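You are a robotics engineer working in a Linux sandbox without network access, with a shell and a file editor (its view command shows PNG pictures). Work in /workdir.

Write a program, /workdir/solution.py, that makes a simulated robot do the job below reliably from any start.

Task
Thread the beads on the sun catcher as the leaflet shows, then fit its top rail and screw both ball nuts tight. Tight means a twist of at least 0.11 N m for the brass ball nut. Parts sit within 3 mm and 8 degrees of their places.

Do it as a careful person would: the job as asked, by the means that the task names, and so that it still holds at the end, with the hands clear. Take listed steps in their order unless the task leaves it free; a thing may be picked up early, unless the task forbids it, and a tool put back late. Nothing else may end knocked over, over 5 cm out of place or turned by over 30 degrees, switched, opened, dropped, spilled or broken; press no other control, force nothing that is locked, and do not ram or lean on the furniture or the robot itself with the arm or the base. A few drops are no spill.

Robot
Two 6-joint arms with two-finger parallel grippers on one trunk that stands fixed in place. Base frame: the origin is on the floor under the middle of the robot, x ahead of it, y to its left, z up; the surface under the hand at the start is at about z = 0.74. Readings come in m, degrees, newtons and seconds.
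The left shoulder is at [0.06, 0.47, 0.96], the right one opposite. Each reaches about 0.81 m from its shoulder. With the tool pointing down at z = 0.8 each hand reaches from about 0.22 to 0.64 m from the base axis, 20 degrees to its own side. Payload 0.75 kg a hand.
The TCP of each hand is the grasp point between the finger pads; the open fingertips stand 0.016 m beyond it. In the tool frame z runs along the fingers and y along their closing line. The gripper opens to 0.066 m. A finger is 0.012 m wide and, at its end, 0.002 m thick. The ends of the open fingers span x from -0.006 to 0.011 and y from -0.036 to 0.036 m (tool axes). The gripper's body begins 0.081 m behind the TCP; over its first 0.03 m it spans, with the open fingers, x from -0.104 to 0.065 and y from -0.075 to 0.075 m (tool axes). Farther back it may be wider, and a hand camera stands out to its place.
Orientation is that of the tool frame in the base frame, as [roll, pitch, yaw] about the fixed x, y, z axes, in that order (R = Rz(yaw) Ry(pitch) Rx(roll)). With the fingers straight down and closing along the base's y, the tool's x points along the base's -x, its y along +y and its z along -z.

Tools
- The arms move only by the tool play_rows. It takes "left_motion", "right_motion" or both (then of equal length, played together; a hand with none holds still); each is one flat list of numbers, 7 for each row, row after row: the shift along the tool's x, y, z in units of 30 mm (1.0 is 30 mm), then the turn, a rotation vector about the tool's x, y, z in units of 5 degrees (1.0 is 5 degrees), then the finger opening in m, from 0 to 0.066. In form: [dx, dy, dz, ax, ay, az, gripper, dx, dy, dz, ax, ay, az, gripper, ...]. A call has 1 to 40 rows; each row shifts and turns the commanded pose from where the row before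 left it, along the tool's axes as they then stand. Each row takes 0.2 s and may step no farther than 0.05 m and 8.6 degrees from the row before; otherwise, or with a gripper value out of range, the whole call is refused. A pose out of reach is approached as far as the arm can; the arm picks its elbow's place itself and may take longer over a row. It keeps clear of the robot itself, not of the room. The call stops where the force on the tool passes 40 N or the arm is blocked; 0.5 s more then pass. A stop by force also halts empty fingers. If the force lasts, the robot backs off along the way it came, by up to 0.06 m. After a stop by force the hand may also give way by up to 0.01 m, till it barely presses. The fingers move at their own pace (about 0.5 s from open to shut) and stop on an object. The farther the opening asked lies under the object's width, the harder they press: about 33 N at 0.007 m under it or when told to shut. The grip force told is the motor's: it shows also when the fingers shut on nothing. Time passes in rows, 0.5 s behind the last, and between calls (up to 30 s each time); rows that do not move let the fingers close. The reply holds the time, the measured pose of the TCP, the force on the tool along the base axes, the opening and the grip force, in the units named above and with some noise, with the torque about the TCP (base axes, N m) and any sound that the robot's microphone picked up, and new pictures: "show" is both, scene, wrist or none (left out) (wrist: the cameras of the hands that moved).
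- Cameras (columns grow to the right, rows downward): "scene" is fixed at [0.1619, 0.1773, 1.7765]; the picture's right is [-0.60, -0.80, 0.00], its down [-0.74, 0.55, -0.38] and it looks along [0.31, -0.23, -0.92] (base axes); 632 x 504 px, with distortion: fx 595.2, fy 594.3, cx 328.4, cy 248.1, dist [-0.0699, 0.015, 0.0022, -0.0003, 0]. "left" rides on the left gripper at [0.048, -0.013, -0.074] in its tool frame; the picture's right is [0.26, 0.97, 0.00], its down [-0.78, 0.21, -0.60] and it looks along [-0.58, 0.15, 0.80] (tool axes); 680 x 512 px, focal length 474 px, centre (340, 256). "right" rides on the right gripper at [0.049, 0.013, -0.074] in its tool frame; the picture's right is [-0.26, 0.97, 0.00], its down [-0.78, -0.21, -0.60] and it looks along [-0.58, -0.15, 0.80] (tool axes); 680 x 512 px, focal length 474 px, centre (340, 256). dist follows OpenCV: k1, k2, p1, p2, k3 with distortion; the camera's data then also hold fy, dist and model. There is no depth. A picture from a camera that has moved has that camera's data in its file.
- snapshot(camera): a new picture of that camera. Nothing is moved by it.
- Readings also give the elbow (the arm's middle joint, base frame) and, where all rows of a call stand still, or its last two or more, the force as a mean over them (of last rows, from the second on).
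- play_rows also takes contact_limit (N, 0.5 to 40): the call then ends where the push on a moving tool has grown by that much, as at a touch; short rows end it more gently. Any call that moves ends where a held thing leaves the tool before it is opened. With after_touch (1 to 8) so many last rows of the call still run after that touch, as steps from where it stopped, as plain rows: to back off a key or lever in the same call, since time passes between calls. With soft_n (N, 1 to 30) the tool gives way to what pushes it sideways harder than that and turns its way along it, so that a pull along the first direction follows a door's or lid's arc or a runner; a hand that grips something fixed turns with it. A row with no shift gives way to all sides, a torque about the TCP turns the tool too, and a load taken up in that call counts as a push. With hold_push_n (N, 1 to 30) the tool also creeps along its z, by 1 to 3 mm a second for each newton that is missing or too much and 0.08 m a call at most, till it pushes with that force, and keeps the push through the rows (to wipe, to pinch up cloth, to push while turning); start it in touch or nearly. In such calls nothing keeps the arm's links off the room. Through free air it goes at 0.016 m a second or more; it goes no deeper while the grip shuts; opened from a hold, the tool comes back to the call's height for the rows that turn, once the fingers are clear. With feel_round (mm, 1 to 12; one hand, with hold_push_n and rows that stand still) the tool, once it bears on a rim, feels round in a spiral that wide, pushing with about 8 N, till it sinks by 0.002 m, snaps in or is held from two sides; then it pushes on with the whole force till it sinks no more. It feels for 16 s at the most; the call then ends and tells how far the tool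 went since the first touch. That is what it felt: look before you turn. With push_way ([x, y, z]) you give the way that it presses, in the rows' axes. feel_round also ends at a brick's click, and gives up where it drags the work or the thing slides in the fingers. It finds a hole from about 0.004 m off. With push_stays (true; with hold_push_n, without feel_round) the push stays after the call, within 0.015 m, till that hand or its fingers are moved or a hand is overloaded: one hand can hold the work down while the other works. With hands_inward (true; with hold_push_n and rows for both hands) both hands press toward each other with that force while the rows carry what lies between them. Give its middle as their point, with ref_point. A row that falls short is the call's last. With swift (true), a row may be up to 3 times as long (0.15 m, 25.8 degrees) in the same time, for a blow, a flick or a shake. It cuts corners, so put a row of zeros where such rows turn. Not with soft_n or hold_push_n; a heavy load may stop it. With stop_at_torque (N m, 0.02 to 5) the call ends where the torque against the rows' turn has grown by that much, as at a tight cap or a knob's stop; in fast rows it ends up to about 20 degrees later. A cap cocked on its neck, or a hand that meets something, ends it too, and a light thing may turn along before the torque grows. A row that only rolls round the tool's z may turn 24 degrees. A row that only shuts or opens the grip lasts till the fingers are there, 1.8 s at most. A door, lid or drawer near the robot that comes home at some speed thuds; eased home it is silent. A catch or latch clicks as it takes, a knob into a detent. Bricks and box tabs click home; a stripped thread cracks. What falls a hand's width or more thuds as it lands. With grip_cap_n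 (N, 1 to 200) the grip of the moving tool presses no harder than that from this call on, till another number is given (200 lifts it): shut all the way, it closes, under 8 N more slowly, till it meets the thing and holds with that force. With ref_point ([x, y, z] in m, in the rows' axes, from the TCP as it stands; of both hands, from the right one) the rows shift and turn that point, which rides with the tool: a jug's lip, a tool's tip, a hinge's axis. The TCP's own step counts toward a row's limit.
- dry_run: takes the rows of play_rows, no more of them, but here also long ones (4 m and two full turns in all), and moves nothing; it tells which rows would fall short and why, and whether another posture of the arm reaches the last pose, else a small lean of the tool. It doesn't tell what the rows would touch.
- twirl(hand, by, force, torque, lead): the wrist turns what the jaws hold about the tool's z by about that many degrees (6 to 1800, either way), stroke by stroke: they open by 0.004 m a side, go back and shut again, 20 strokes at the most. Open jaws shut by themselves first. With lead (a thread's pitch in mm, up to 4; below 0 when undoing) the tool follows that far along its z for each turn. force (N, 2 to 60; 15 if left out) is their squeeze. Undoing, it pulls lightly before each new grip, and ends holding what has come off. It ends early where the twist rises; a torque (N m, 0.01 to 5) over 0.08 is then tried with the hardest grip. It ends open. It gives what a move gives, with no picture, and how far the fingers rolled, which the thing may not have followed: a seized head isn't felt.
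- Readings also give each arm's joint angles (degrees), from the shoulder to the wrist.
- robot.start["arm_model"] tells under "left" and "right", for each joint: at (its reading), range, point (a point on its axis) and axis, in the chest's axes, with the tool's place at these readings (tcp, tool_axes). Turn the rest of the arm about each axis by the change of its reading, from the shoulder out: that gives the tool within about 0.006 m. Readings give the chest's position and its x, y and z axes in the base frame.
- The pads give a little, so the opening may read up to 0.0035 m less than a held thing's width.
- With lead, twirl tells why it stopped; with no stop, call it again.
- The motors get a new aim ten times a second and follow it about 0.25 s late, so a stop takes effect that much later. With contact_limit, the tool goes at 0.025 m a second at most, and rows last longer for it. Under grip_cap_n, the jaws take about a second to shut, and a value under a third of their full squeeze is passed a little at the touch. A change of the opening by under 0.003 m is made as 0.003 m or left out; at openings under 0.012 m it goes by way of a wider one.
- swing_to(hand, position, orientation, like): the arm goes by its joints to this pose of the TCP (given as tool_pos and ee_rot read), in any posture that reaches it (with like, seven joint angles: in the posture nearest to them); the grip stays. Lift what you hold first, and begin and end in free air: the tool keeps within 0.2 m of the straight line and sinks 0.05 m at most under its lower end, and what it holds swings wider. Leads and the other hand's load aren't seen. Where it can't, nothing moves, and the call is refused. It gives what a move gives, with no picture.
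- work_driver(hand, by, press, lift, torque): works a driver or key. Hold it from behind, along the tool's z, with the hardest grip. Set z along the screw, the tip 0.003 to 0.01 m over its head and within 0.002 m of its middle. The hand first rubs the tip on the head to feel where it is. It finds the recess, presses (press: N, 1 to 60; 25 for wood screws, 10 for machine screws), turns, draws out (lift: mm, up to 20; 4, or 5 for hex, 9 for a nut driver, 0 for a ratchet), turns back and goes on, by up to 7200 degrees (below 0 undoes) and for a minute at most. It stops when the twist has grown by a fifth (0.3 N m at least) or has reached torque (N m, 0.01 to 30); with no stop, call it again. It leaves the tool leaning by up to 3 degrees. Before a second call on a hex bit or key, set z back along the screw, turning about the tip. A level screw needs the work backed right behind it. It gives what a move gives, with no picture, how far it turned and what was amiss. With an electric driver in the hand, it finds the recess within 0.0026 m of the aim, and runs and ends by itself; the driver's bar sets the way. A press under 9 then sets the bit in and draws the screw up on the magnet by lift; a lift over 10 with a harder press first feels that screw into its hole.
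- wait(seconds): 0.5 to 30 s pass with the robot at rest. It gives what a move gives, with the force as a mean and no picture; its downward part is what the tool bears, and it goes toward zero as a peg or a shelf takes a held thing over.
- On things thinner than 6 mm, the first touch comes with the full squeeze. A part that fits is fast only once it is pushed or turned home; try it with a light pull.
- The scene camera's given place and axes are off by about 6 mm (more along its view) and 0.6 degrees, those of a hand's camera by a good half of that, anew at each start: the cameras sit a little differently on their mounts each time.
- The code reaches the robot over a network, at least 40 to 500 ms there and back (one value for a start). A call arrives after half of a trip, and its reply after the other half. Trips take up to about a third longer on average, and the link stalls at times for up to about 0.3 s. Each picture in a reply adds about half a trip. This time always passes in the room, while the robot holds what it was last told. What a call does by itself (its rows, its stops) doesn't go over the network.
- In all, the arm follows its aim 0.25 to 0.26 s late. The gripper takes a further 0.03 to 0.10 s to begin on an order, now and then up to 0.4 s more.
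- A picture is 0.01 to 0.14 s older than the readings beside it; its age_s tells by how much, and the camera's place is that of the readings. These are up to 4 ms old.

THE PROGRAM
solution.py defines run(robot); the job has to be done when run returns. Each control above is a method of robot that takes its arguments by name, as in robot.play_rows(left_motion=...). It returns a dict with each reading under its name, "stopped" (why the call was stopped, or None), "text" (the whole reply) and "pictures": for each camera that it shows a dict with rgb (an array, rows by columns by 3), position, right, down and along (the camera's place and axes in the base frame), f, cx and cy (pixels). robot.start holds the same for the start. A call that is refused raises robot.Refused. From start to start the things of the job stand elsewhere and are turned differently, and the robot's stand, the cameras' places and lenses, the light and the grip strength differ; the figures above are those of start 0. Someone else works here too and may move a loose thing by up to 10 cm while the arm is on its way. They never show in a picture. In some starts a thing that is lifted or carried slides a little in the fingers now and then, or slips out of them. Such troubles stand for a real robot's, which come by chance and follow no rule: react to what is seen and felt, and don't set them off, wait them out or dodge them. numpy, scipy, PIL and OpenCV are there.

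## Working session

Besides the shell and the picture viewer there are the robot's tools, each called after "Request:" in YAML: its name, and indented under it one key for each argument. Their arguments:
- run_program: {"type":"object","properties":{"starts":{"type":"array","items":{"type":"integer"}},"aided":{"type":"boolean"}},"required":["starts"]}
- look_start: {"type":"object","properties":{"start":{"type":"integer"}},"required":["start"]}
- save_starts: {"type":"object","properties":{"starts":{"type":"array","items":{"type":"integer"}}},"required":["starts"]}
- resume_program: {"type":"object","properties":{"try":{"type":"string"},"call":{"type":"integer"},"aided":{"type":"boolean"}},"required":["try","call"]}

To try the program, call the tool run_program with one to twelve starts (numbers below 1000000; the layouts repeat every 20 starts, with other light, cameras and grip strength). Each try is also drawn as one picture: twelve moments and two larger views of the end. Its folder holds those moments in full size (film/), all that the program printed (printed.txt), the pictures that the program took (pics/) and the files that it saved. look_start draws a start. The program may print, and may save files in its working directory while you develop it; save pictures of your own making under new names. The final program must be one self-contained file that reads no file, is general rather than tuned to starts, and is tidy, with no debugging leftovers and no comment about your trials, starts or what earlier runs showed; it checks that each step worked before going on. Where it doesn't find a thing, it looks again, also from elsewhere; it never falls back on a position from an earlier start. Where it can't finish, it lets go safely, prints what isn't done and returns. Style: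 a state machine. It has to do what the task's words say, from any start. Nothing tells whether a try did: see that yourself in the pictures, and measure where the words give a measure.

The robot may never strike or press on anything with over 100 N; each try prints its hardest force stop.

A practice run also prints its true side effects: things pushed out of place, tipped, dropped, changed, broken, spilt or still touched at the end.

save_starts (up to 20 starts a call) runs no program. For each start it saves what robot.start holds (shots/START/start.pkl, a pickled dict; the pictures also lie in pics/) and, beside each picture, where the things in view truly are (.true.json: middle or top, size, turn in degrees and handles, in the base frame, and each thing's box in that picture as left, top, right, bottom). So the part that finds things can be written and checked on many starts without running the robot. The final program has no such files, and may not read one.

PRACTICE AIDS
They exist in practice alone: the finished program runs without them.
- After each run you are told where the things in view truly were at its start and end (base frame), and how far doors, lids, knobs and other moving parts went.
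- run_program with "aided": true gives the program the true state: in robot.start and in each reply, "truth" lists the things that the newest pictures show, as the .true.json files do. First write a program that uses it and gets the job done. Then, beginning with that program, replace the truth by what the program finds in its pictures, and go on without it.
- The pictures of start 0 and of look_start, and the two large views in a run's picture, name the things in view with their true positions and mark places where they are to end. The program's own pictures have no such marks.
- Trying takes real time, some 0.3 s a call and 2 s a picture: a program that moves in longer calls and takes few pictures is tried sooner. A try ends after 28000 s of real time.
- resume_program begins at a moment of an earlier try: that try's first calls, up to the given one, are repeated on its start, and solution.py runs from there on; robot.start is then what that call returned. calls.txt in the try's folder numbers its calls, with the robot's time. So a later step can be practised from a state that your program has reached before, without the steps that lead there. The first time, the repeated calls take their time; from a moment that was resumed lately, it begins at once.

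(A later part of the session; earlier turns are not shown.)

Request:
run_program:
  starts: [1,2,3,4,6,7]
  aided: true

```text
start 1: the program ran to its end; ended at 5669 s after 2822 calls; force stops 0; side effects: none; picture: runs/025_start1/film.png
truly, at the start (base frame, m): sun catcher frame middle [0.51, -0.047, 0.812], turned -126.0 degrees; big blue round bead middle [0.489, 0.264, 0.755], turned -5.0 degrees; big green bicone bead middle [0.509, 0.121, 0.75], turned 53.0 degrees; big yellow round bead middle [0.388, -0.168, 0.75], turned -111.0 degrees; big red barrel bead middle [0.391, -0.284, 0.755], turned -90.0 degrees; big purple bicone bead middle [0.47, 0.204, 0.755], turned -86.0 degrees; big green bicone bead middle [0.396, -0.357, 0.755], turned 167.0 degrees; big yellow round bead middle [0.491, 0.376, 0.75], turned 14.0 degrees; big orange round bead middle [0.44, -0.286, 0.755], turned -90.0 degrees; big blue round bead middle [0.434, 0.25, 0.755], turned -123.0 degrees; big red barrel bead middle [0.437, -0.243, 0.755], turned 119.0 degrees; big blue round bead middle [0.519, 0.207, 0.755], turned -65.0 degrees; big green bicone bead middle [0.365, 0.259, 0.75], turned 172.0 degrees; big yellow round bead middle [0.398, 0.105, 0.75], turned 108.0 degrees; big red barrel bead middle [0.362, 0.318, 0.75], turned -104.0 degrees; big purple bicone bead middle [0.336, -0.207, 0.75], turned 155.0 degrees
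truly, at the end (base frame, m): sun catcher frame middle [0.34, -0.089, 0.812], turned 150.0 degrees; big blue round bead middle [0.305, -0.068, 0.772], turned 137.0 degrees; big green bicone bead middle [0.305, -0.068, 0.792], turned 24.0 degrees; big yellow round bead middle [0.374, -0.108, 0.812], turned -75.0 degrees; big red barrel bead middle [0.305, -0.068, 0.832], turned 35.0 degrees; big purple bicone bead middle [0.305, -0.068, 0.852], turned -167.0 degrees; big green bicone bead middle [0.374, -0.109, 0.792], turned 97.0 degrees; big yellow round bead middle [0.339, -0.088, 0.792], turned -90.0 degrees; big orange round bead middle [0.339, -0.088, 0.812], turned 40.0 degrees; big blue round bead middle [0.374, -0.109, 0.772], turned 16.0 degrees; big red barrel bead middle [0.34, -0.088, 0.852], turned -139.0 degrees; big blue round bead middle [0.339, -0.088, 0.832], turned -159.0 degrees; big green bicone bead middle [0.339, -0.088, 0.772], turned -25.0 degrees; big yellow round bead middle [0.305, -0.068, 0.812], turned -90.0 degrees; big red barrel bead middle [0.374, -0.108, 0.832], turned 15.0 degrees; big purple bicone bead middle [0.374, -0.109, 0.852], turned -65.0 degrees
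Setback: the nut doesn't get tight.
Setback: the nut doesn't get tight.
Setback: the nut doesn't get tight.
Setback: the nut doesn't get tight.
Setback: the nut doesn't get tight.
The nut at 88 mm took a twist of 0.20 N m.
The nut at -88 mm took a twist of 0.18 N m.
The sun catcher is assembled.
cpu 274 calls 2823

start 2: the program ran to its end; ended at 5593 s after 3102 calls; force stops 0; side effects: none; picture: runs/025_start2/film.png
truly, at the start (base frame, m): sun catcher frame middle [0.431, -0.149, 0.812], turned 59.0 degrees; big blue round bead middle [0.371, 0.149, 0.75], turned -91.0 degrees; big green bicone bead middle [0.325, 0.017, 0.75], turned 124.0 degrees; big yellow round bead middle [0.413, -0.315, 0.755], turned 115.0 degrees; big red barrel bead middle [0.483, -0.309, 0.755], turned -26.0 degrees; big purple bicone bead middle [0.492, 0.019, 0.75], turned -153.0 degrees; big green bicone bead middle [0.334, -0.324, 0.75], turned 102.0 degrees; big yellow round bead middle [0.499, 0.235, 0.755], turned 83.0 degrees; big orange round bead middle [0.395, -0.37, 0.755], turned 114.0 degrees; big blue round bead middle [0.421, 0.022, 0.75], turned 138.0 degrees; big red barrel bead middle [0.485, -0.405, 0.755], turned -69.0 degrees; big blue round bead middle [0.446, 0.159, 0.755], turned 140.0 degrees; big green bicone bead middle [0.404, 0.242, 0.755], turned -172.0 degrees; big yellow round bead middle [0.509, 0.15, 0.755], turned -136.0 degrees; big red barrel bead middle [0.467, 0.236, 0.755], turned -54.0 degrees; big purple bicone bead middle [0.337, -0.503, 0.751], turned 10.0 degrees
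truly, at the end (base frame, m): sun catcher frame middle [0.321, -0.128, 0.812], turned 81.0 degrees; big blue round bead middle [0.327, -0.089, 0.772], turned 48.0 degrees; big green bicone bead middle [0.327, -0.089, 0.792], turned -156.0 degrees; big yellow round bead middle [0.321, -0.128, 0.792], turned 126.0 degrees; big red barrel bead middle [0.327, -0.089, 0.832], turned -88.0 degrees; big purple bicone bead middle [0.327, -0.089, 0.852], turned -41.0 degrees; big green bicone bead middle [0.321, -0.128, 0.772], turned 116.0 degrees; big yellow round bead middle [0.315, -0.167, 0.812], turned -85.0 degrees; big orange round bead middle [0.321, -0.128, 0.812], turned 112.0 degrees; big blue round bead middle [0.315, -0.167, 0.772], turned -94.0 degrees; big red barrel bead middle [0.315, -0.167, 0.832], turned -20.0 degrees; big blue round bead middle [0.321, -0.128, 0.832], turned 16.0 degrees; big green bicone bead middle [0.315, -0.167, 0.792], turned -166.0 degrees; big yellow round bead middle [0.327, -0.089, 0.812], turned 144.0 degrees; big red barrel bead middle [0.321, -0.129, 0.852], turned 104.0 degrees; top rail middle [0.321, -0.129, 0.87], turned -100.0 degrees
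Setback: the left arm stopped: out of reach.
Setback: the left arm stopped: stopped in row 7 (left hand): the held thing left the tool; the commanded pose is now the measured one.
Setback: the green bead isn't to be seen in the fingers.
Setback: the left arm stopped: out of reach.
Setback: the right arm stopped: out of reach.
Setback: the right arm stopped: out of reach.
Setback: the nut doesn't get tight.
Setback: the nut doesn't get tight.
Setback: the nut isn't to be seen on its stud.
Setback: the nut doesn't get tight.
Setback: the nut doesn't get tight.
The nut at 88 mm took a twist of 0.19 N m.
Setback: the nut doesn't get tight.
The nut at -88 mm took a twist of 0.17 N m.
The sun catcher is assembled.
cpu 273 calls 3103

start 3: the program ran to its end; ended at 1778 s after 869 calls; force stops 0; side effects: none; picture: runs/025_start3/film.png
truly, at the start (base frame, m): sun catcher frame middle [0.411, -0.082, 0.812], turned -142.0 degrees; big blue round bead middle [0.416, 0.2, 0.755], turned -90.0 degrees; big green bicone bead middle [0.368, 0.143, 0.755], turned -111.0 degrees; big yellow round bead middle [0.34, -0.279, 0.755], turned -90.0 degrees; big red barrel bead middle [0.356, -0.36, 0.755], turned -76.0 degrees; big purple bicone bead middle [0.363, 0.071, 0.75], turned -60.0 degrees; big green bicone bead middle [0.365, -0.44, 0.755], turned -80.0 degrees; big yellow round bead middle [0.394, 0.291, 0.755], turned 4.0 degrees; big orange round bead middle [0.371, -0.212, 0.75], turned 53.0 degrees; big blue round bead middle [0.371, 0.204, 0.755], turned -90.0 degrees; big red barrel bead middle [0.411, -0.262, 0.755], turned 156.0 degrees; big blue round bead middle [0.472, 0.213, 0.755], turned 23.0 degrees; big green bicone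 bead middle [0.312, 0.136, 0.75], turned 56.0 degrees; big yellow round bead middle [0.458, 0.128, 0.755], turned -169.0 degrees; big red barrel bead middle [0.466, 0.329, 0.75], turned 35.0 degrees; big purple bicone bead middle [0.447, -0.443, 0.755], turned 101.0 degrees
truly, at the end (base frame, m): sun catcher frame middle [0.266, -0.083, 0.812], turned -85.0 degrees; big blue round bead middle [0.263, -0.043, 0.772], turned 129.0 degrees; big green bicone bead middle [0.27, -0.123, 0.792], turned 26.0 degrees; big yellow round bead middle [0.27, -0.123, 0.812], turned -70.0 degrees; big red barrel bead middle [0.27, -0.123, 0.832], turned -37.0 degrees; big purple bicone bead middle [0.263, -0.044, 0.852], turned 43.0 degrees; big green bicone bead middle [0.266, -0.083, 0.772], turned -104.0 degrees; big yellow round bead middle [0.266, -0.083, 0.792], turned -102.0 degrees; big orange round bead middle [0.266, -0.083, 0.812], turned 6.0 degrees; big blue round bead middle [0.27, -0.124, 0.772], turned 41.0 degrees; big red barrel bead middle [0.263, -0.044, 0.832], turned -138.0 degrees; big blue round bead middle [0.266, -0.084, 0.832], turned 167.0 degrees; big green bicone bead middle [0.263, -0.043, 0.792], turned 112.0 degrees; big yellow round bead middle [0.263, -0.044, 0.812], turned -6.0 degrees; big red barrel bead middle [0.267, -0.084, 0.852], turned -82.0 degrees; big purple bicone bead middle [0.27, -0.123, 0.852], turned -123.0 degrees
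The nut at 88 mm took a twist of 0.18 N m.
The nut at -88 mm took a twist of 0.18 N m.
The sun catcher is assembled.
cpu 96 calls 870

start 4: the program ran to its end; ended at 2107 s after 1127 calls; force stops 0; side effects: none; picture: runs/025_start4/film.png
truly, at the start (base frame, m): sun catcher frame middle [0.44, 0.012, 0.812], turned -31.0 degrees; big blue round bead middle [0.524, 0.214, 0.755], turned 36.0 degrees; big green bicone bead middle [0.408, 0.21, 0.755], turned 85.0 degrees; big yellow round bead middle [0.436, -0.32, 0.755], turned 57.0 degrees; big red barrel bead middle [0.45, -0.12, 0.75], turned -161.0 degrees; big purple bicone bead middle [0.479, 0.159, 0.755], turned -33.0 degrees; big green bicone bead middle [0.441, -0.438, 0.75], turned 103.0 degrees; big yellow round bead middle [0.477, 0.32, 0.755], turned 175.0 degrees; big orange round bead middle [0.433, -0.236, 0.755], turned -41.0 degrees; big blue round bead middle [0.456, 0.216, 0.755], turned -77.0 degrees; big red barrel bead middle [0.393, -0.3, 0.755], turned 116.0 degrees; big blue round bead middle [0.502, 0.26, 0.755], turned -176.0 degrees; big green bicone bead middle [0.422, 0.277, 0.755], turned 155.0 degrees; big yellow round bead middle [0.36, 0.151, 0.75], turned -163.0 degrees; big red barrel bead middle [0.378, 0.381, 0.75], turned 21.0 degrees; big purple bicone bead middle [0.333, -0.316, 0.75], turned 155.0 degrees
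truly, at the end (base frame, m): sun catcher frame middle [0.279, -0.105, 0.812], turned -89.0 degrees; big blue round bead middle [0.279, -0.105, 0.832], turned -12.0 degrees; big green bicone bead middle [0.28, -0.145, 0.792], turned -160.0 degrees; big yellow round bead middle [0.278, -0.066, 0.812], turned 46.0 degrees; big red barrel bead middle [0.279, -0.106, 0.852], turned -58.0 degrees; big purple bicone bead middle [0.28, -0.145, 0.852], turned 15.0 degrees; big green bicone bead middle [0.279, -0.105, 0.772], turned 80.0 degrees; big yellow round bead middle [0.279, -0.106, 0.792], turned -73.0 degrees; big orange round bead middle [0.279, -0.106, 0.812], turned -13.0 degrees; big blue round bead middle [0.28, -0.145, 0.772], turned 130.0 degrees; big red barrel bead middle [0.278, -0.066, 0.832], turned 107.0 degrees; big blue round bead middle [0.278, -0.066, 0.772], turned 76.0 degrees; big green bicone bead middle [0.278, -0.066, 0.792], turned -12.0 degrees; big yellow round bead middle [0.28, -0.145, 0.812], turned 94.0 degrees; big red barrel bead middle [0.28, -0.145, 0.832], turned -175.0 degrees; big purple bicone bead middle [0.278, -0.066, 0.852], turned 170.0 degrees
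Setback: the yellow bead isn't to be seen in the fingers.
Setback: the yellow bead has turned in the fingers.
The nut at 88 mm took a twist of 0.18 N m.
Setback: the nut isn't to be seen on its stud.
The nut at -88 mm took a twist of 0.21 N m.
The sun catcher is assembled.
cpu 106 calls 1128

start 6: the program ran to its end; ended at 2538 s after 1258 calls; force stops 0; side effects: none; picture: runs/025_start6/film.png
truly, at the start (base frame, m): sun catcher frame middle [0.456, -0.01, 0.812], turned 16.0 degrees; big blue round bead middle [0.458, 0.253, 0.755], turned 122.0 degrees; big green bicone bead middle [0.543, 0.119, 0.75], turned -158.0 degrees; big yellow round bead middle [0.463, -0.21, 0.755], turned 21.0 degrees; big red barrel bead middle [0.515, -0.281, 0.755], turned -161.0 degrees; big purple bicone bead middle [0.421, 0.183, 0.75], turned 67.0 degrees; big green bicone bead middle [0.55, -0.358, 0.755], turned 129.0 degrees; big yellow round bead middle [0.575, 0.215, 0.755], turned -63.0 degrees; big orange round bead middle [0.421, -0.162, 0.75], turned 4.0 degrees; big blue round bead middle [0.474, 0.185, 0.755], turned -163.0 degrees; big red barrel bead middle [0.431, -0.289, 0.755], turned -79.0 degrees; big blue round bead middle [0.479, 0.122, 0.75], turned -35.0 degrees; big green bicone bead middle [0.434, 0.381, 0.75], turned 66.0 degrees; big yellow round bead middle [0.53, 0.205, 0.755], turned -124.0 degrees; big red barrel bead middle [0.552, 0.381, 0.75], turned -141.0 degrees; big purple bicone bead middle [0.396, -0.438, 0.75], turned 86.0 degrees
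truly, at the end (base frame, m): sun catcher frame middle [0.405, -0.069, 0.812], turned -37.0 degrees; big blue round bead middle [0.373, -0.045, 0.772], turned -69.0 degrees; big green bicone bead middle [0.436, -0.094, 0.792], turned -107.0 degrees; big yellow round bead middle [0.405, -0.069, 0.792], turned 14.0 degrees; big green bicone bead middle [0.373, -0.045, 0.792], turned 128.0 degrees; big yellow round bead middle [0.436, -0.094, 0.812], turned -125.0 degrees; big orange round bead middle [0.405, -0.069, 0.812], turned 31.0 degrees; big blue round bead middle [0.436, -0.094, 0.772], turned 93.0 degrees; big red barrel bead middle [0.373, -0.045, 0.832], turned -167.0 degrees; big blue round bead middle [0.405, -0.069, 0.832], turned 14.0 degrees; big green bicone bead middle [0.405, -0.07, 0.772], turned -109.0 degrees; big yellow round bead middle [0.373, -0.045, 0.812], turned 166.0 degrees; big purple bicone bead middle [0.373, -0.045, 0.852], turned -19.0 degrees; top rail middle [0.405, -0.069, 0.87], turned 142.0 degrees; brass ball nut middle [0.335, -0.015, 0.888], turned 133.0 degrees; cream felt tray middle [0.521, -0.292, 0.746], turned -92.0 degrees
Setback: the right arm stopped: stopped in row 6 (right hand): the held thing left the tool; the commanded pose is now the measured one.
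Setback: the nut didn't come up.
Setback: the frame isn't where it was.
The nut at 88 mm took a twist of 0.17 N m.
Setback: the nut isn't to be seen on its stud.
Setback: the nut isn't to be seen on its stud.
Setback: the nut isn't to be seen on its stud.
The nut at -88 mm took a twist of 0.17 N m.
The sun catcher is assembled.
cpu 150 calls 1259

start 7: the program ran to its end; ended at 2061 s after 978 calls; force stops 0; side effects: none; picture: runs/025_start7/film.png
truly, at the start (base frame, m): sun catcher frame middle [0.404, -0.077, 0.812], turned 155.0 degrees; big blue round bead middle [0.401, 0.201, 0.755], turned -89.0 degrees; big green bicone bead middle [0.367, 0.148, 0.755], turned -3.0 degrees; big yellow round bead middle [0.374, -0.375, 0.755], turned 107.0 degrees; big red barrel bead middle [0.329, -0.253, 0.755], turned -94.0 degrees; big purple bicone bead middle [0.452, 0.076, 0.75], turned -38.0 degrees; big green bicone bead middle [0.363, -0.455, 0.755], turned 86.0 degrees; big yellow round bead middle [0.455, 0.268, 0.755], turned -89.0 degrees; big orange round bead middle [0.414, -0.253, 0.755], turned -107.0 degrees; big blue round bead middle [0.357, 0.205, 0.755], turned -89.0 degrees; big red barrel bead middle [0.336, -0.206, 0.75], turned -13.0 degrees; big blue round bead middle [0.453, 0.2, 0.755], turned -89.0 degrees; big green bicone bead middle [0.351, 0.295, 0.755], turned 133.0 degrees; big yellow round bead middle [0.364, 0.07, 0.75], turned -93.0 degrees; big red barrel bead middle [0.405, 0.269, 0.755], turned -89.0 degrees; big purple bicone bead middle [0.418, -0.448, 0.755], turned -109.0 degrees
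truly, at the end (base frame, m): sun catcher frame middle [0.344, -0.075, 0.812], turned 148.0 degrees; big blue round bead middle [0.377, -0.097, 0.772], turned 84.0 degrees; big green bicone bead middle [0.377, -0.096, 0.792], turned 178.0 degrees; big yellow round bead middle [0.344, -0.075, 0.792], turned 70.0 degrees; big red barrel bead middle [0.378, -0.097, 0.832], turned -40.0 degrees; big purple bicone bead middle [0.378, -0.097, 0.852], turned 5.0 degrees; big green bicone bead middle [0.344, -0.075, 0.772], turned 153.0 degrees; big yellow round bead middle [0.31, -0.055, 0.812], turned -20.0 degrees; big orange round bead middle [0.344, -0.075, 0.812], turned -42.0 degrees; big blue round bead middle [0.311, -0.054, 0.772], turned 124.0 degrees; big red barrel bead middle [0.344, -0.076, 0.852], turned -44.0 degrees; big blue round bead middle [0.344, -0.075, 0.832], turned 69.0 degrees; big green bicone bead middle [0.31, -0.054, 0.792], turned -143.0 degrees; big yellow round bead middle [0.378, -0.097, 0.812], turned -35.0 degrees; big red barrel bead middle [0.31, -0.054, 0.832], turned 115.0 degrees; big purple bicone bead middle [0.31, -0.054, 0.852], turned -50.0 degrees
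Setback: the nut has turned in the fingers.
The nut at 88 mm took a twist of 0.18 N m.
The nut at -88 mm took a twist of 0.28 N m.
The sun catcher is assembled.
cpu 66 calls 979
```

```bash
cd /workdir && ls && ls src && wc -l src/* && ls -d tries/* 2>/dev/null | tail -12; ls -dt */ | head
```

```text
base.py
build.py
cal0.py
e1.py
e2.py
e3.py
e4.py
e5.py
e6.py
ed.py
err.py
err2.py
fing.py
geo.py
hv.py
lib.py
mont.py
mv.py
ns.sh
pics
prof.py
runs
shots
solution.py
src
start0
t1.py
t10.py
t11.py
t12.py
t13.py
t14.py
t15.py
t16.py
t17.py
t18.py
t19.py
t2.py
t20.py
t21.py
t22.py
t23.py
t24.py
t3.py
t4.py
t5.py
t6.py
t7.py
t8.py
t9.py
tips.py
tmp
vis0.py
a_geometry.py
b_shapes.py
c_vision.py
d_arm.py
dev.py
e_parts.py
f_room.py
g_plans.py
h_worker.py
i_job.py
   169 src/a_geometry.py
   104 src/b_shapes.py
   232 src/c_vision.py
   372 src/d_arm.py
    70 src/dev.py
   120 src/e_parts.py
   146 src/f_room.py
   287 src/g_plans.py
   353 src/h_worker.py
   361 src/i_job.py
  2214 total
runs/
tmp/
src/
shots/
pics/
start0/
```

```bash
cd /workdir && cat src/i_job.py
```

```text
# --------------------------------------------------------------------- job

TIGHT = 0.11  # The least twist of a tight nut, in N m.
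STROKE = 145  # The wrist rolls this far to either side.
FEED = 0.7 * MM  # One stroke takes a nut down by this much.
CLEAR = 0.046  # With this opening the fingers roll round a nut without touching it.


class Job(Worker):
    """The state machine. Each state is a method that returns the next state."""

    PATIENCE = 10  # So many setbacks in a row, and the job is given up.

    def __init__(self, robot):
        super().__init__(robot)
        self.todo = [list(stage) for stage in STAGES]
        self.step = self.part = self.grip = self.nut_pose = None
        self.calibrated = self.unchecked = self.seated = False
        self.setbacks = self.surveys = self.carries = self.strokes = 0
        self.drags, self.tried = [], []

    def work(self, state=None):
        state = state or self.calibrate
        while state:
            note("state", state.__name__, checkpoint(self, state))  # DEV
            try:
                state = state()
            except (Trouble, np.linalg.LinAlgError) as trouble:
                note("TROUBLE", str(trouble))  # DEV
                print(f"Setback: {trouble}.")
                self.setbacks += 1
                state = self.recover if self.setbacks < self.PATIENCE else self.finish
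            if self.setbacks > self.PATIENCE + 3:
                state = self.report()

    def calibrate(self):
        finger_views, frame_views = [], []
        self.calibration.reset()
        for arm in self.arms[::-1]:
            self.arm = arm
            finger_views += self.search_fingers()
        for arm in self.arms:
            self.use(arm)
            frame_views.append(self.search_frame(moved=not frame_views))
            frame_views += self.circle_frame(((35, 5, 0.27), (40, 30, 0.25), (0, 35, 0.36), (-40, 30, 0.25),
                                              (-35, 5, 0.27), (0, -10, 0.36), (0, 15, 0.22)))
        if min(sum(view.arm is arm for view in frame_views) for arm in self.arms) < 5:
            raise Trouble("too few pictures show the frame")
        self.calibration.refine(finger_views, frame_views)
        self.calibrated = True
        note("calibrated", len(frame_views), self.calibration.place, self.left.errors, self.right.errors)  # DEV
        return self.survey

    def survey(self):
        """Looks over the whole table, each time from other sides."""
        views, twist = [], (0, 30, -30)[self.surveys % 3]
        self.surveys += 1
        for arm in sorted(self.arms, key=lambda arm: arm is not self.arm):
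            self.use(arm)
            views += [self.look_at(np.array([x, y, TABLE]), twist, tilt, 0.34) for x, y, tilt in SURVEY[arm.side]]
        self.room.survey(views, 0.3 if self.setbacks < 3 else 0.2)
        note("surveyed", len(self.room.loose), [str(p) for p in self.room.loose if p.kind in ("nut", "rail")])  # DEV
        return self.place_frame

    def place_frame(self):
        """Brings the frame to where both arms can work on it."""
        frame = self.room.frame
        now = self.planner.reach_cost(frame.p, heading(frame.R[:, 0]))[0] + self.planner.crowding(frame)
        if now < (300 if self.room.mounted else 40) or self.carries > 4:
            return self.choose
        cost, carry = self.planner.frame_place()
        note("frame plan", now, cost, carry and (carry.arm.side, carry.grip[:3], carry.goal.p, heading(carry.goal.R[:, 0]), carry.lift))  # DEV
        if cost + 20 > now or not carry:
            return self.choose
        self.carries += 1
        self.use(carry.arm)
        self.carry_frame(carry.goal, carry.grip, carry.lift)
        for arm in sorted(self.arms, key=lambda arm: arm is not self.arm):
            self.use(arm)
            self.search_frame(moved=arm is carry.arm)
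            self.circle_frame(((35, 25, 0.25), (-35, 25, 0.25)))
            note("frame now", self.calibration.place)  # DEV
        return self.choose if self.room.frame.is_near(carry.goal, 0.015, 10) else self.place_frame

    def choose(self):
        """Picks a step of the stage that is due, and the part and the arm for it."""
        self.todo = [stage for stage in self.todo if stage]
        if not self.todo:
            return self.finish
        if self.todo[0][0].kind == "twist":
            self.step = self.todo[0][-1]
            self.part = next(part for part in self.room.mounted if part.kind == "nut" and part.pose.p[0] * self.step.x > 0)
            self.use(self.right)
            self.nut_pose, self.strokes, self.seated = self.room.frame @ self.part.pose, 0, False
            return self.reach_nut
        options = [(10 * (arm is not self.arm) + 300 * length(part.pose.p - arm.home.p)
                    + 150 * sum(side == arm.side and length(point - part.pose.p) < 0.015 for side, point in self.tried),
                    (step, part, arm))
                   for step in self.todo[0] for part in self.room.loose if part.kind == step.kind
                   for arm in ([self.right] if part.kind in ("nut", "rail") else self.arms)]
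        if not options:
            raise Trouble(f"no {self.todo[0][0].kind} part is to be seen")
        _, (self.step, self.part, arm) = cheapest(options, lambda option: self.planner.handling(*option[::-1]))
        note("chosen", self.step, arm.side, self.part.pose.p)  # DEV
        self.tried.append((arm.side, self.part.pose.p))
        self.use(arm)
        return self.fetch

    def fetch(self):
        """Looks at the part, and takes it if it stands so that it can be mounted."""
        arm, part = self.arm, self.part
        _, grips = self.planner.mounting(arm, part, self.step)
        self.inspect(part, grips[0] if grips else self.planner.any_grip(arm, part)[1])
        cost, grips = self.planner.mounting(arm, part, self.step)
        note("mounting", cost, grips and [grip[:3] for grip in grips])  # DEV
        if not grips or not part.stands:
            return self.regrasp
        with self.trying(grips[0].at(part.pose.p)):
            self.take(part, grips[0])
        self.grip, self.unchecked = grips[1], True
        return {"rail": self.fit_rail, "nut": self.start_nut}.get(part.kind, self.thread)

    def regrasp(self):
        """Stands a lying part up, or moves a part to where it is easier to get at."""
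        arm, part, planner = self.arm, self.part, self.planner
        self.setbacks += 0.4
        cost, turn = (np.inf, None) if part.stands else planner.standing_up(arm, part)
        if not turn:
            cost, turn = planner.moving(arm, part, lambda part: planner.mounting(arm, part, self.step) if part.stands
                                        else planner.standing_up(arm, part))
        note("regrasp", cost, turn and (turn.grip[:3], turn.spot, heading(-turn.axes[:, 0]), angle_between(-turn.axes[:, 2], UP)))  # DEV
        if not turn:
            raise Trouble(f"the {part} can't be got at")
        with self.trying(turn.grip.at(part.pose.p)):
            self.take(part, turn.grip)
            self.put_down(turn.spot, turn.axes)
        return self.fetch

    def thread(self):
        """Puts the held bead over its rod's tip and lets it slide down."""
        with self.trying(self.grip.at(self.room.frame.out([self.step.x * MM, 0, ROD_TOP * MM]))):
            Insertion(self, self.step.x, self.grip.axes).slip_on(10)
        self.let_go(11 * MM)
        self.arm.shift(UP * 0.03, step=0.015)
        return self.check

    def fit_rail(self):
        """Lowers the held rail over both studs, down to the posts' shoulders."""
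        arm, rail, sighting = self.arm, self.held, Sighting(self.room)
        way_round = turn_z(180 * ((self.grip.axes @ rail.pose.R[:, 0]) @ sighting.pose.R[:, 0] < 0))

        def tool_over(gap):
            return sighting.pose @ Pose(UP * (STUD_TOP + gap + RAIL[2] / 2) * MM, way_round) @ rail.pose.inverse()

        def ends():
            return sighting.pose.into((arm.tool @ rail.pose).out([[x * MM, 0, -RAIL[2] / 2 * MM] for x in POSTS])) / MM

        for attempt in range(4):
            for x in POSTS:
                aside = sighting.pose.R[:, 0] * 0.8 * x * MM - tool_over(0).R[:, 1] * 0.03
                self.travel(arm.reachable(tool_over(48).shifted(aside)), rest=3, show="wrist")
                if not self.sight(sighting, 1.5 * (attempt > 0 and x < 0)):
                    raise Trouble("the frame isn't where it was")
            arm.go(tool_over(48), tool_over(24), rest=0)
            for _ in range(10):
                arm.hover(tool_over(4).p, 0.6 * MM)
                self.watch_held()
                misses = length(abs(ends()[:, :2]) - [POSTS[1], 0])
                note("over", ends().ravel(), misses)  # DEV
                if misses.max() < 1.0 and np.ptp(ends()[:, 2]) < 4:
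                    break
                arm.shift(UP * 0.015)
                arm.twist(arm.tool.step_to(tool_over(0))[:3])
                arm.offsets = []
            arm.sink(tool_over(SHOULDER - STUD_TOP - 1).p[2], 4 * MM, 6.0)
            self.watch_held(2.0)
            note("down", ends().ravel(), arm.read("contact_force"))  # DEV
            if ends()[:, 2].max() < SHOULDER + 6:
                self.let_go(13 * MM)
                arm.shift(UP * 0.04, step=0.012)
                return self.check
            arm.shift(UP * 0.04, step=0.008)
        raise Trouble("the rail doesn't go on")

    def start_nut(self):
        """Sets the held nut on its stud and gives it a first turn."""
        arm, insertion = self.arm, Insertion(self, self.step.x, self.grip.axes)
        insertion.slip_on(4)
        arm.roll(STROKE - arm.rolled, 12)
        note("started", insertion.miss(), arm.read("contact_force"))  # DEV
        arm.shift(UP * 4 * MM)
        self.let_go(13 * MM)
        arm.shift(UP * 0.04, step=0.012)
        return self.check

    def follow_nut(self, view):
        """Finds the nut on its stud, which the frame may have been dragged along with. Its height is reckoned."""
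        nut, covariance = self.part, spread(0.7, (2, 2, 0.1))
        prior = upright([*self.nut_pose.p[:2], TABLE + nut.pose.p[2]])
        fit, _ = nut.fit(view, prior, covariance)
        if support(fit, least=40) < 0.6:
            shifts = level_grid((-12, 13), (-12, 13), 0.0, 4).reshape(-1, 3) * MM
            fit, _ = nut.best_fit(view, [prior.shifted(shift) for shift in shifts], covariance)
        note("nut", (fit.pose.p - self.room.frame.out([self.step.x * MM, 0, self.step.z * MM])) / MM, "in tool", view.tool.into(fit.pose.p) / MM, fit.found, fit.expected, pose=fit.pose, kind="nut")  # DEV
        if support(fit, least=40) < 0.4:
            raise Trouble("the nut isn't to be seen on its stud")
        self.nut_pose = upright(fit.pose.p)

    def lower_nut(self, by):
        """Notes that the nut has gone down its stud, at most to the rail."""
        self.part.pose = upright([self.step.x * MM, 0, max(self.part.pose.p[2] - by, self.step.z * MM)])

    def reach_nut(self):
        """Brings the open hand down around a started nut."""
        arm = self.arm
        grip = Grip(arm.bearing(self.nut_pose.p) + STROKE - 100, 0, CLEAR, NUT_HOLD)
        self.travel(arm.reachable(grip.at(self.nut_pose.p + UP * 0.045)), grip=CLEAR, rest=2, show="wrist")
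        self.follow_nut(arm.look())
        arm.go(grip.at(self.nut_pose.p + UP * 0.04), rest=0)
        arm.hover(grip.at(self.nut_pose.p + UP * 0.022).p, 1.5 * MM)
        arm.sink(grip.at(self.nut_pose.p + UP * 5 * MM).p[2])
        return self.wind_back

    def wind_back(self):
        """Rolls the open hand back around the nut until it comes to rest centred on it.

        Rolling shakes the joints loose, so the hand settles where the command has it; that is what gets corrected.
        """
        arm = self.arm
        self.strokes += 1
        if self.strokes > 20:
            raise Trouble("the nut doesn't get tight")
        arm.set_grip(CLEAR, rest=4, show="wrist")
        self.follow_nut(arm.look())
        if length((arm.tool.out(NUT_HOLD) - self.nut_pose.p)[:2]) > 7 * MM:
            arm.shift(UP * 0.04, step=0.012)
            return self.reach_nut
        hold, leeway = (COLLAR_HOLD, (1.3, 1.5, 0.8)) if self.seated else (NUT_HOLD, (1.5, 2.0, 2.0))
        for attempt in range(12):
            if arm.rolled < 60 - STROKE:
                arm.roll(100 - STROKE - arm.rolled)
            arm.roll(-STROKE - arm.rolled, show="wrist")
            self.follow_nut(arm.look())
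            miss = arm.tool.into(self.nut_pose.p) - hold
            centred = np.all(abs(miss) < np.array(leeway) * (1 + attempt / 12) * MM)
            if length(miss) > 0.7 * MM and not (centred and self.seated):
                arm.shift(arm.tool.R @ miss * 0.7)
            if centred:
                return self.tighten if self.seated else self.run_down
        raise Trouble("the hand doesn't get centred on the nut")

    @property
    def twist(self):
        """The twist on the nut: the torque that is read, less the wrist's own drag."""
        return self.arm.torque - max(np.median(self.drags or [0.06]), 0.04)

    def run_down(self):
        """Turns the nut by one stroke of the wrist, slowly where it may meet the rail."""
        arm = self.arm
        near = self.part.pose.p[2] < (self.step.z + 2.2) * MM
        arm.set_grip(0.0, rest=6, grip_cap_n=200)
        for _ in range(4):
            stopped = arm.roll(60, 5.1 if near else 12.1, stop_at_torque=0.08)
            note("stroke", stopped and stopped[:60], arm.rolled, arm.read("moment"), arm.load, arm.opening)  # DEV
            if stopped or self.twist > 0.08:
                self.seated = near
                self.lower_nut(3 * MM if near else 1.5 * MM)
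                break
            self.lower_nut(FEED / 4)
            self.drags.append(arm.torque)
        return self.wind_back

    def tighten(self):
        """Turns the seated nut bit by bit until the twist is well over the least."""
        arm, twists = self.arm, []
        arm.set_grip(0.0, rest=6, grip_cap_n=200)
        opening = arm.opening  # DEV
        while len(twists) < 9 and not self.unchecked:
            arm.roll(2.5)
            twists.append(self.twist)
            self.unchecked = len(twists) > 3 and np.mean(twists[-3:]) > 1.5 * TIGHT
        note("tight" if self.unchecked else "not tight", np.median(self.drags), np.array(twists), arm.load, opening, arm.opening)  # DEV
        arm.roll(-1)
        if not self.unchecked:
            self.seated = np.median(twists) > 0.04
            return self.wind_back
        print(f"The nut at {self.step.x} mm took a twist of {np.mean(twists[-3:]):.2f} N m.")
        arm.set_grip(CLEAR, rest=4)
        arm.shift(UP * 0.04, step=0.012)
        return self.check

    def in_place(self):
        """Looks, if need be from several sides, whether the part of the step sits in its place."""
        step, room = self.step, self.room
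        part, pose = Part(step.kind.replace("twist", "nut"), None), upright([step.x * MM, 0, step.z * MM])
        self.calibration.loosen_frame(*((5, 3) if step.kind == "twist" else (1.5, 0.7)))
        for twist in (0, 45, -45):
            view = self.look_at(room.frame.out([step.x * MM / 2, 0, (step.z + 70) * MM / 2]), twist, 10, 0.24)
            if not self.calibration.see_frame(view, (16, 10, 6, 4, 2.5, 2.5), 30):
                note("check: no frame")  # DEV
                if not self.calibration.find_frame(view, moved=True):
                    continue
            fit, _ = part.fit(view, room.frame @ pose, spread(1.5, (0.7, 0.7, 1.5)), (6, 4, 2.5, 2.5))
            note("check", self.calibration.place, (room.frame @ pose).step_to(fit.pose), fit.found, fit.expected, "absent:", part.fit(view, room.frame @ pose.shifted(UP * 0.02), spread(1.5, (0.7, 0.7, 1.5)), (6, 4, 2.5, 2.5))[0].found, pose=fit.pose, kind=part.kind)  # DEV
            if support(fit, least=25) > 0.45 and abs(fit.pose.p[2] - TABLE - step.z * MM) < (2 if step.kind == "twist" else 3) * MM:
                return True
        return False

    def tick_off(self):
        self.room.mount(self.part, self.step)
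        self.todo[0].remove(self.step)
        self.setbacks, self.unchecked = 0, False
        self.tried, self.left.snags, self.right.snags = [], [], []

    def check(self):
        """Makes sure of a step before the next one is begun."""
        if not self.in_place():
            raise Trouble(f"the {self.part} isn't in its place")
        self.tick_off()
        return self.choose

    def free_hand(self):
        """Puts a held part back where it came from, or else lets go of whatever is between the fingers."""
        arm = self.arm
        if self.held and arm.opening > self.held.width - 7 * MM:
            arm.shift(UP * 0.03, step=0.01)
            self.put_down(*self.origin)
            self.unchecked = False
        else:
            self.let_go(max(0.012, 0.03 - arm.opening))
            arm.shift(UP * 0.03, step=0.01)

    def recover(self):
        """Frees the hand, finds the frame anew, and sees whether the last step has worked after all."""
        self.free_hand()
        self.park()
        self.arm.swing_to(self.arm.home)
        if not self.calibrated:
            return self.calibrate
        self.search_frame(moved=True)
        self.circle_frame(((35, 25, 0.25), (-35, 25, 0.25)))
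        if self.unchecked and self.in_place():
            self.tick_off()
        self.unchecked = False
        return self.survey

    def finish(self):
        """Takes the hands away."""
        self.free_hand()
        self.park()
        return self.report

    def report(self):
        missing = [f"{step.kind} at {step.x} mm" for stage in self.todo for step in stage]
        print("Not done: " + ", ".join(missing) if missing else "The sun catcher is assembled.")


def run(robot):
    Job(robot).work()
```

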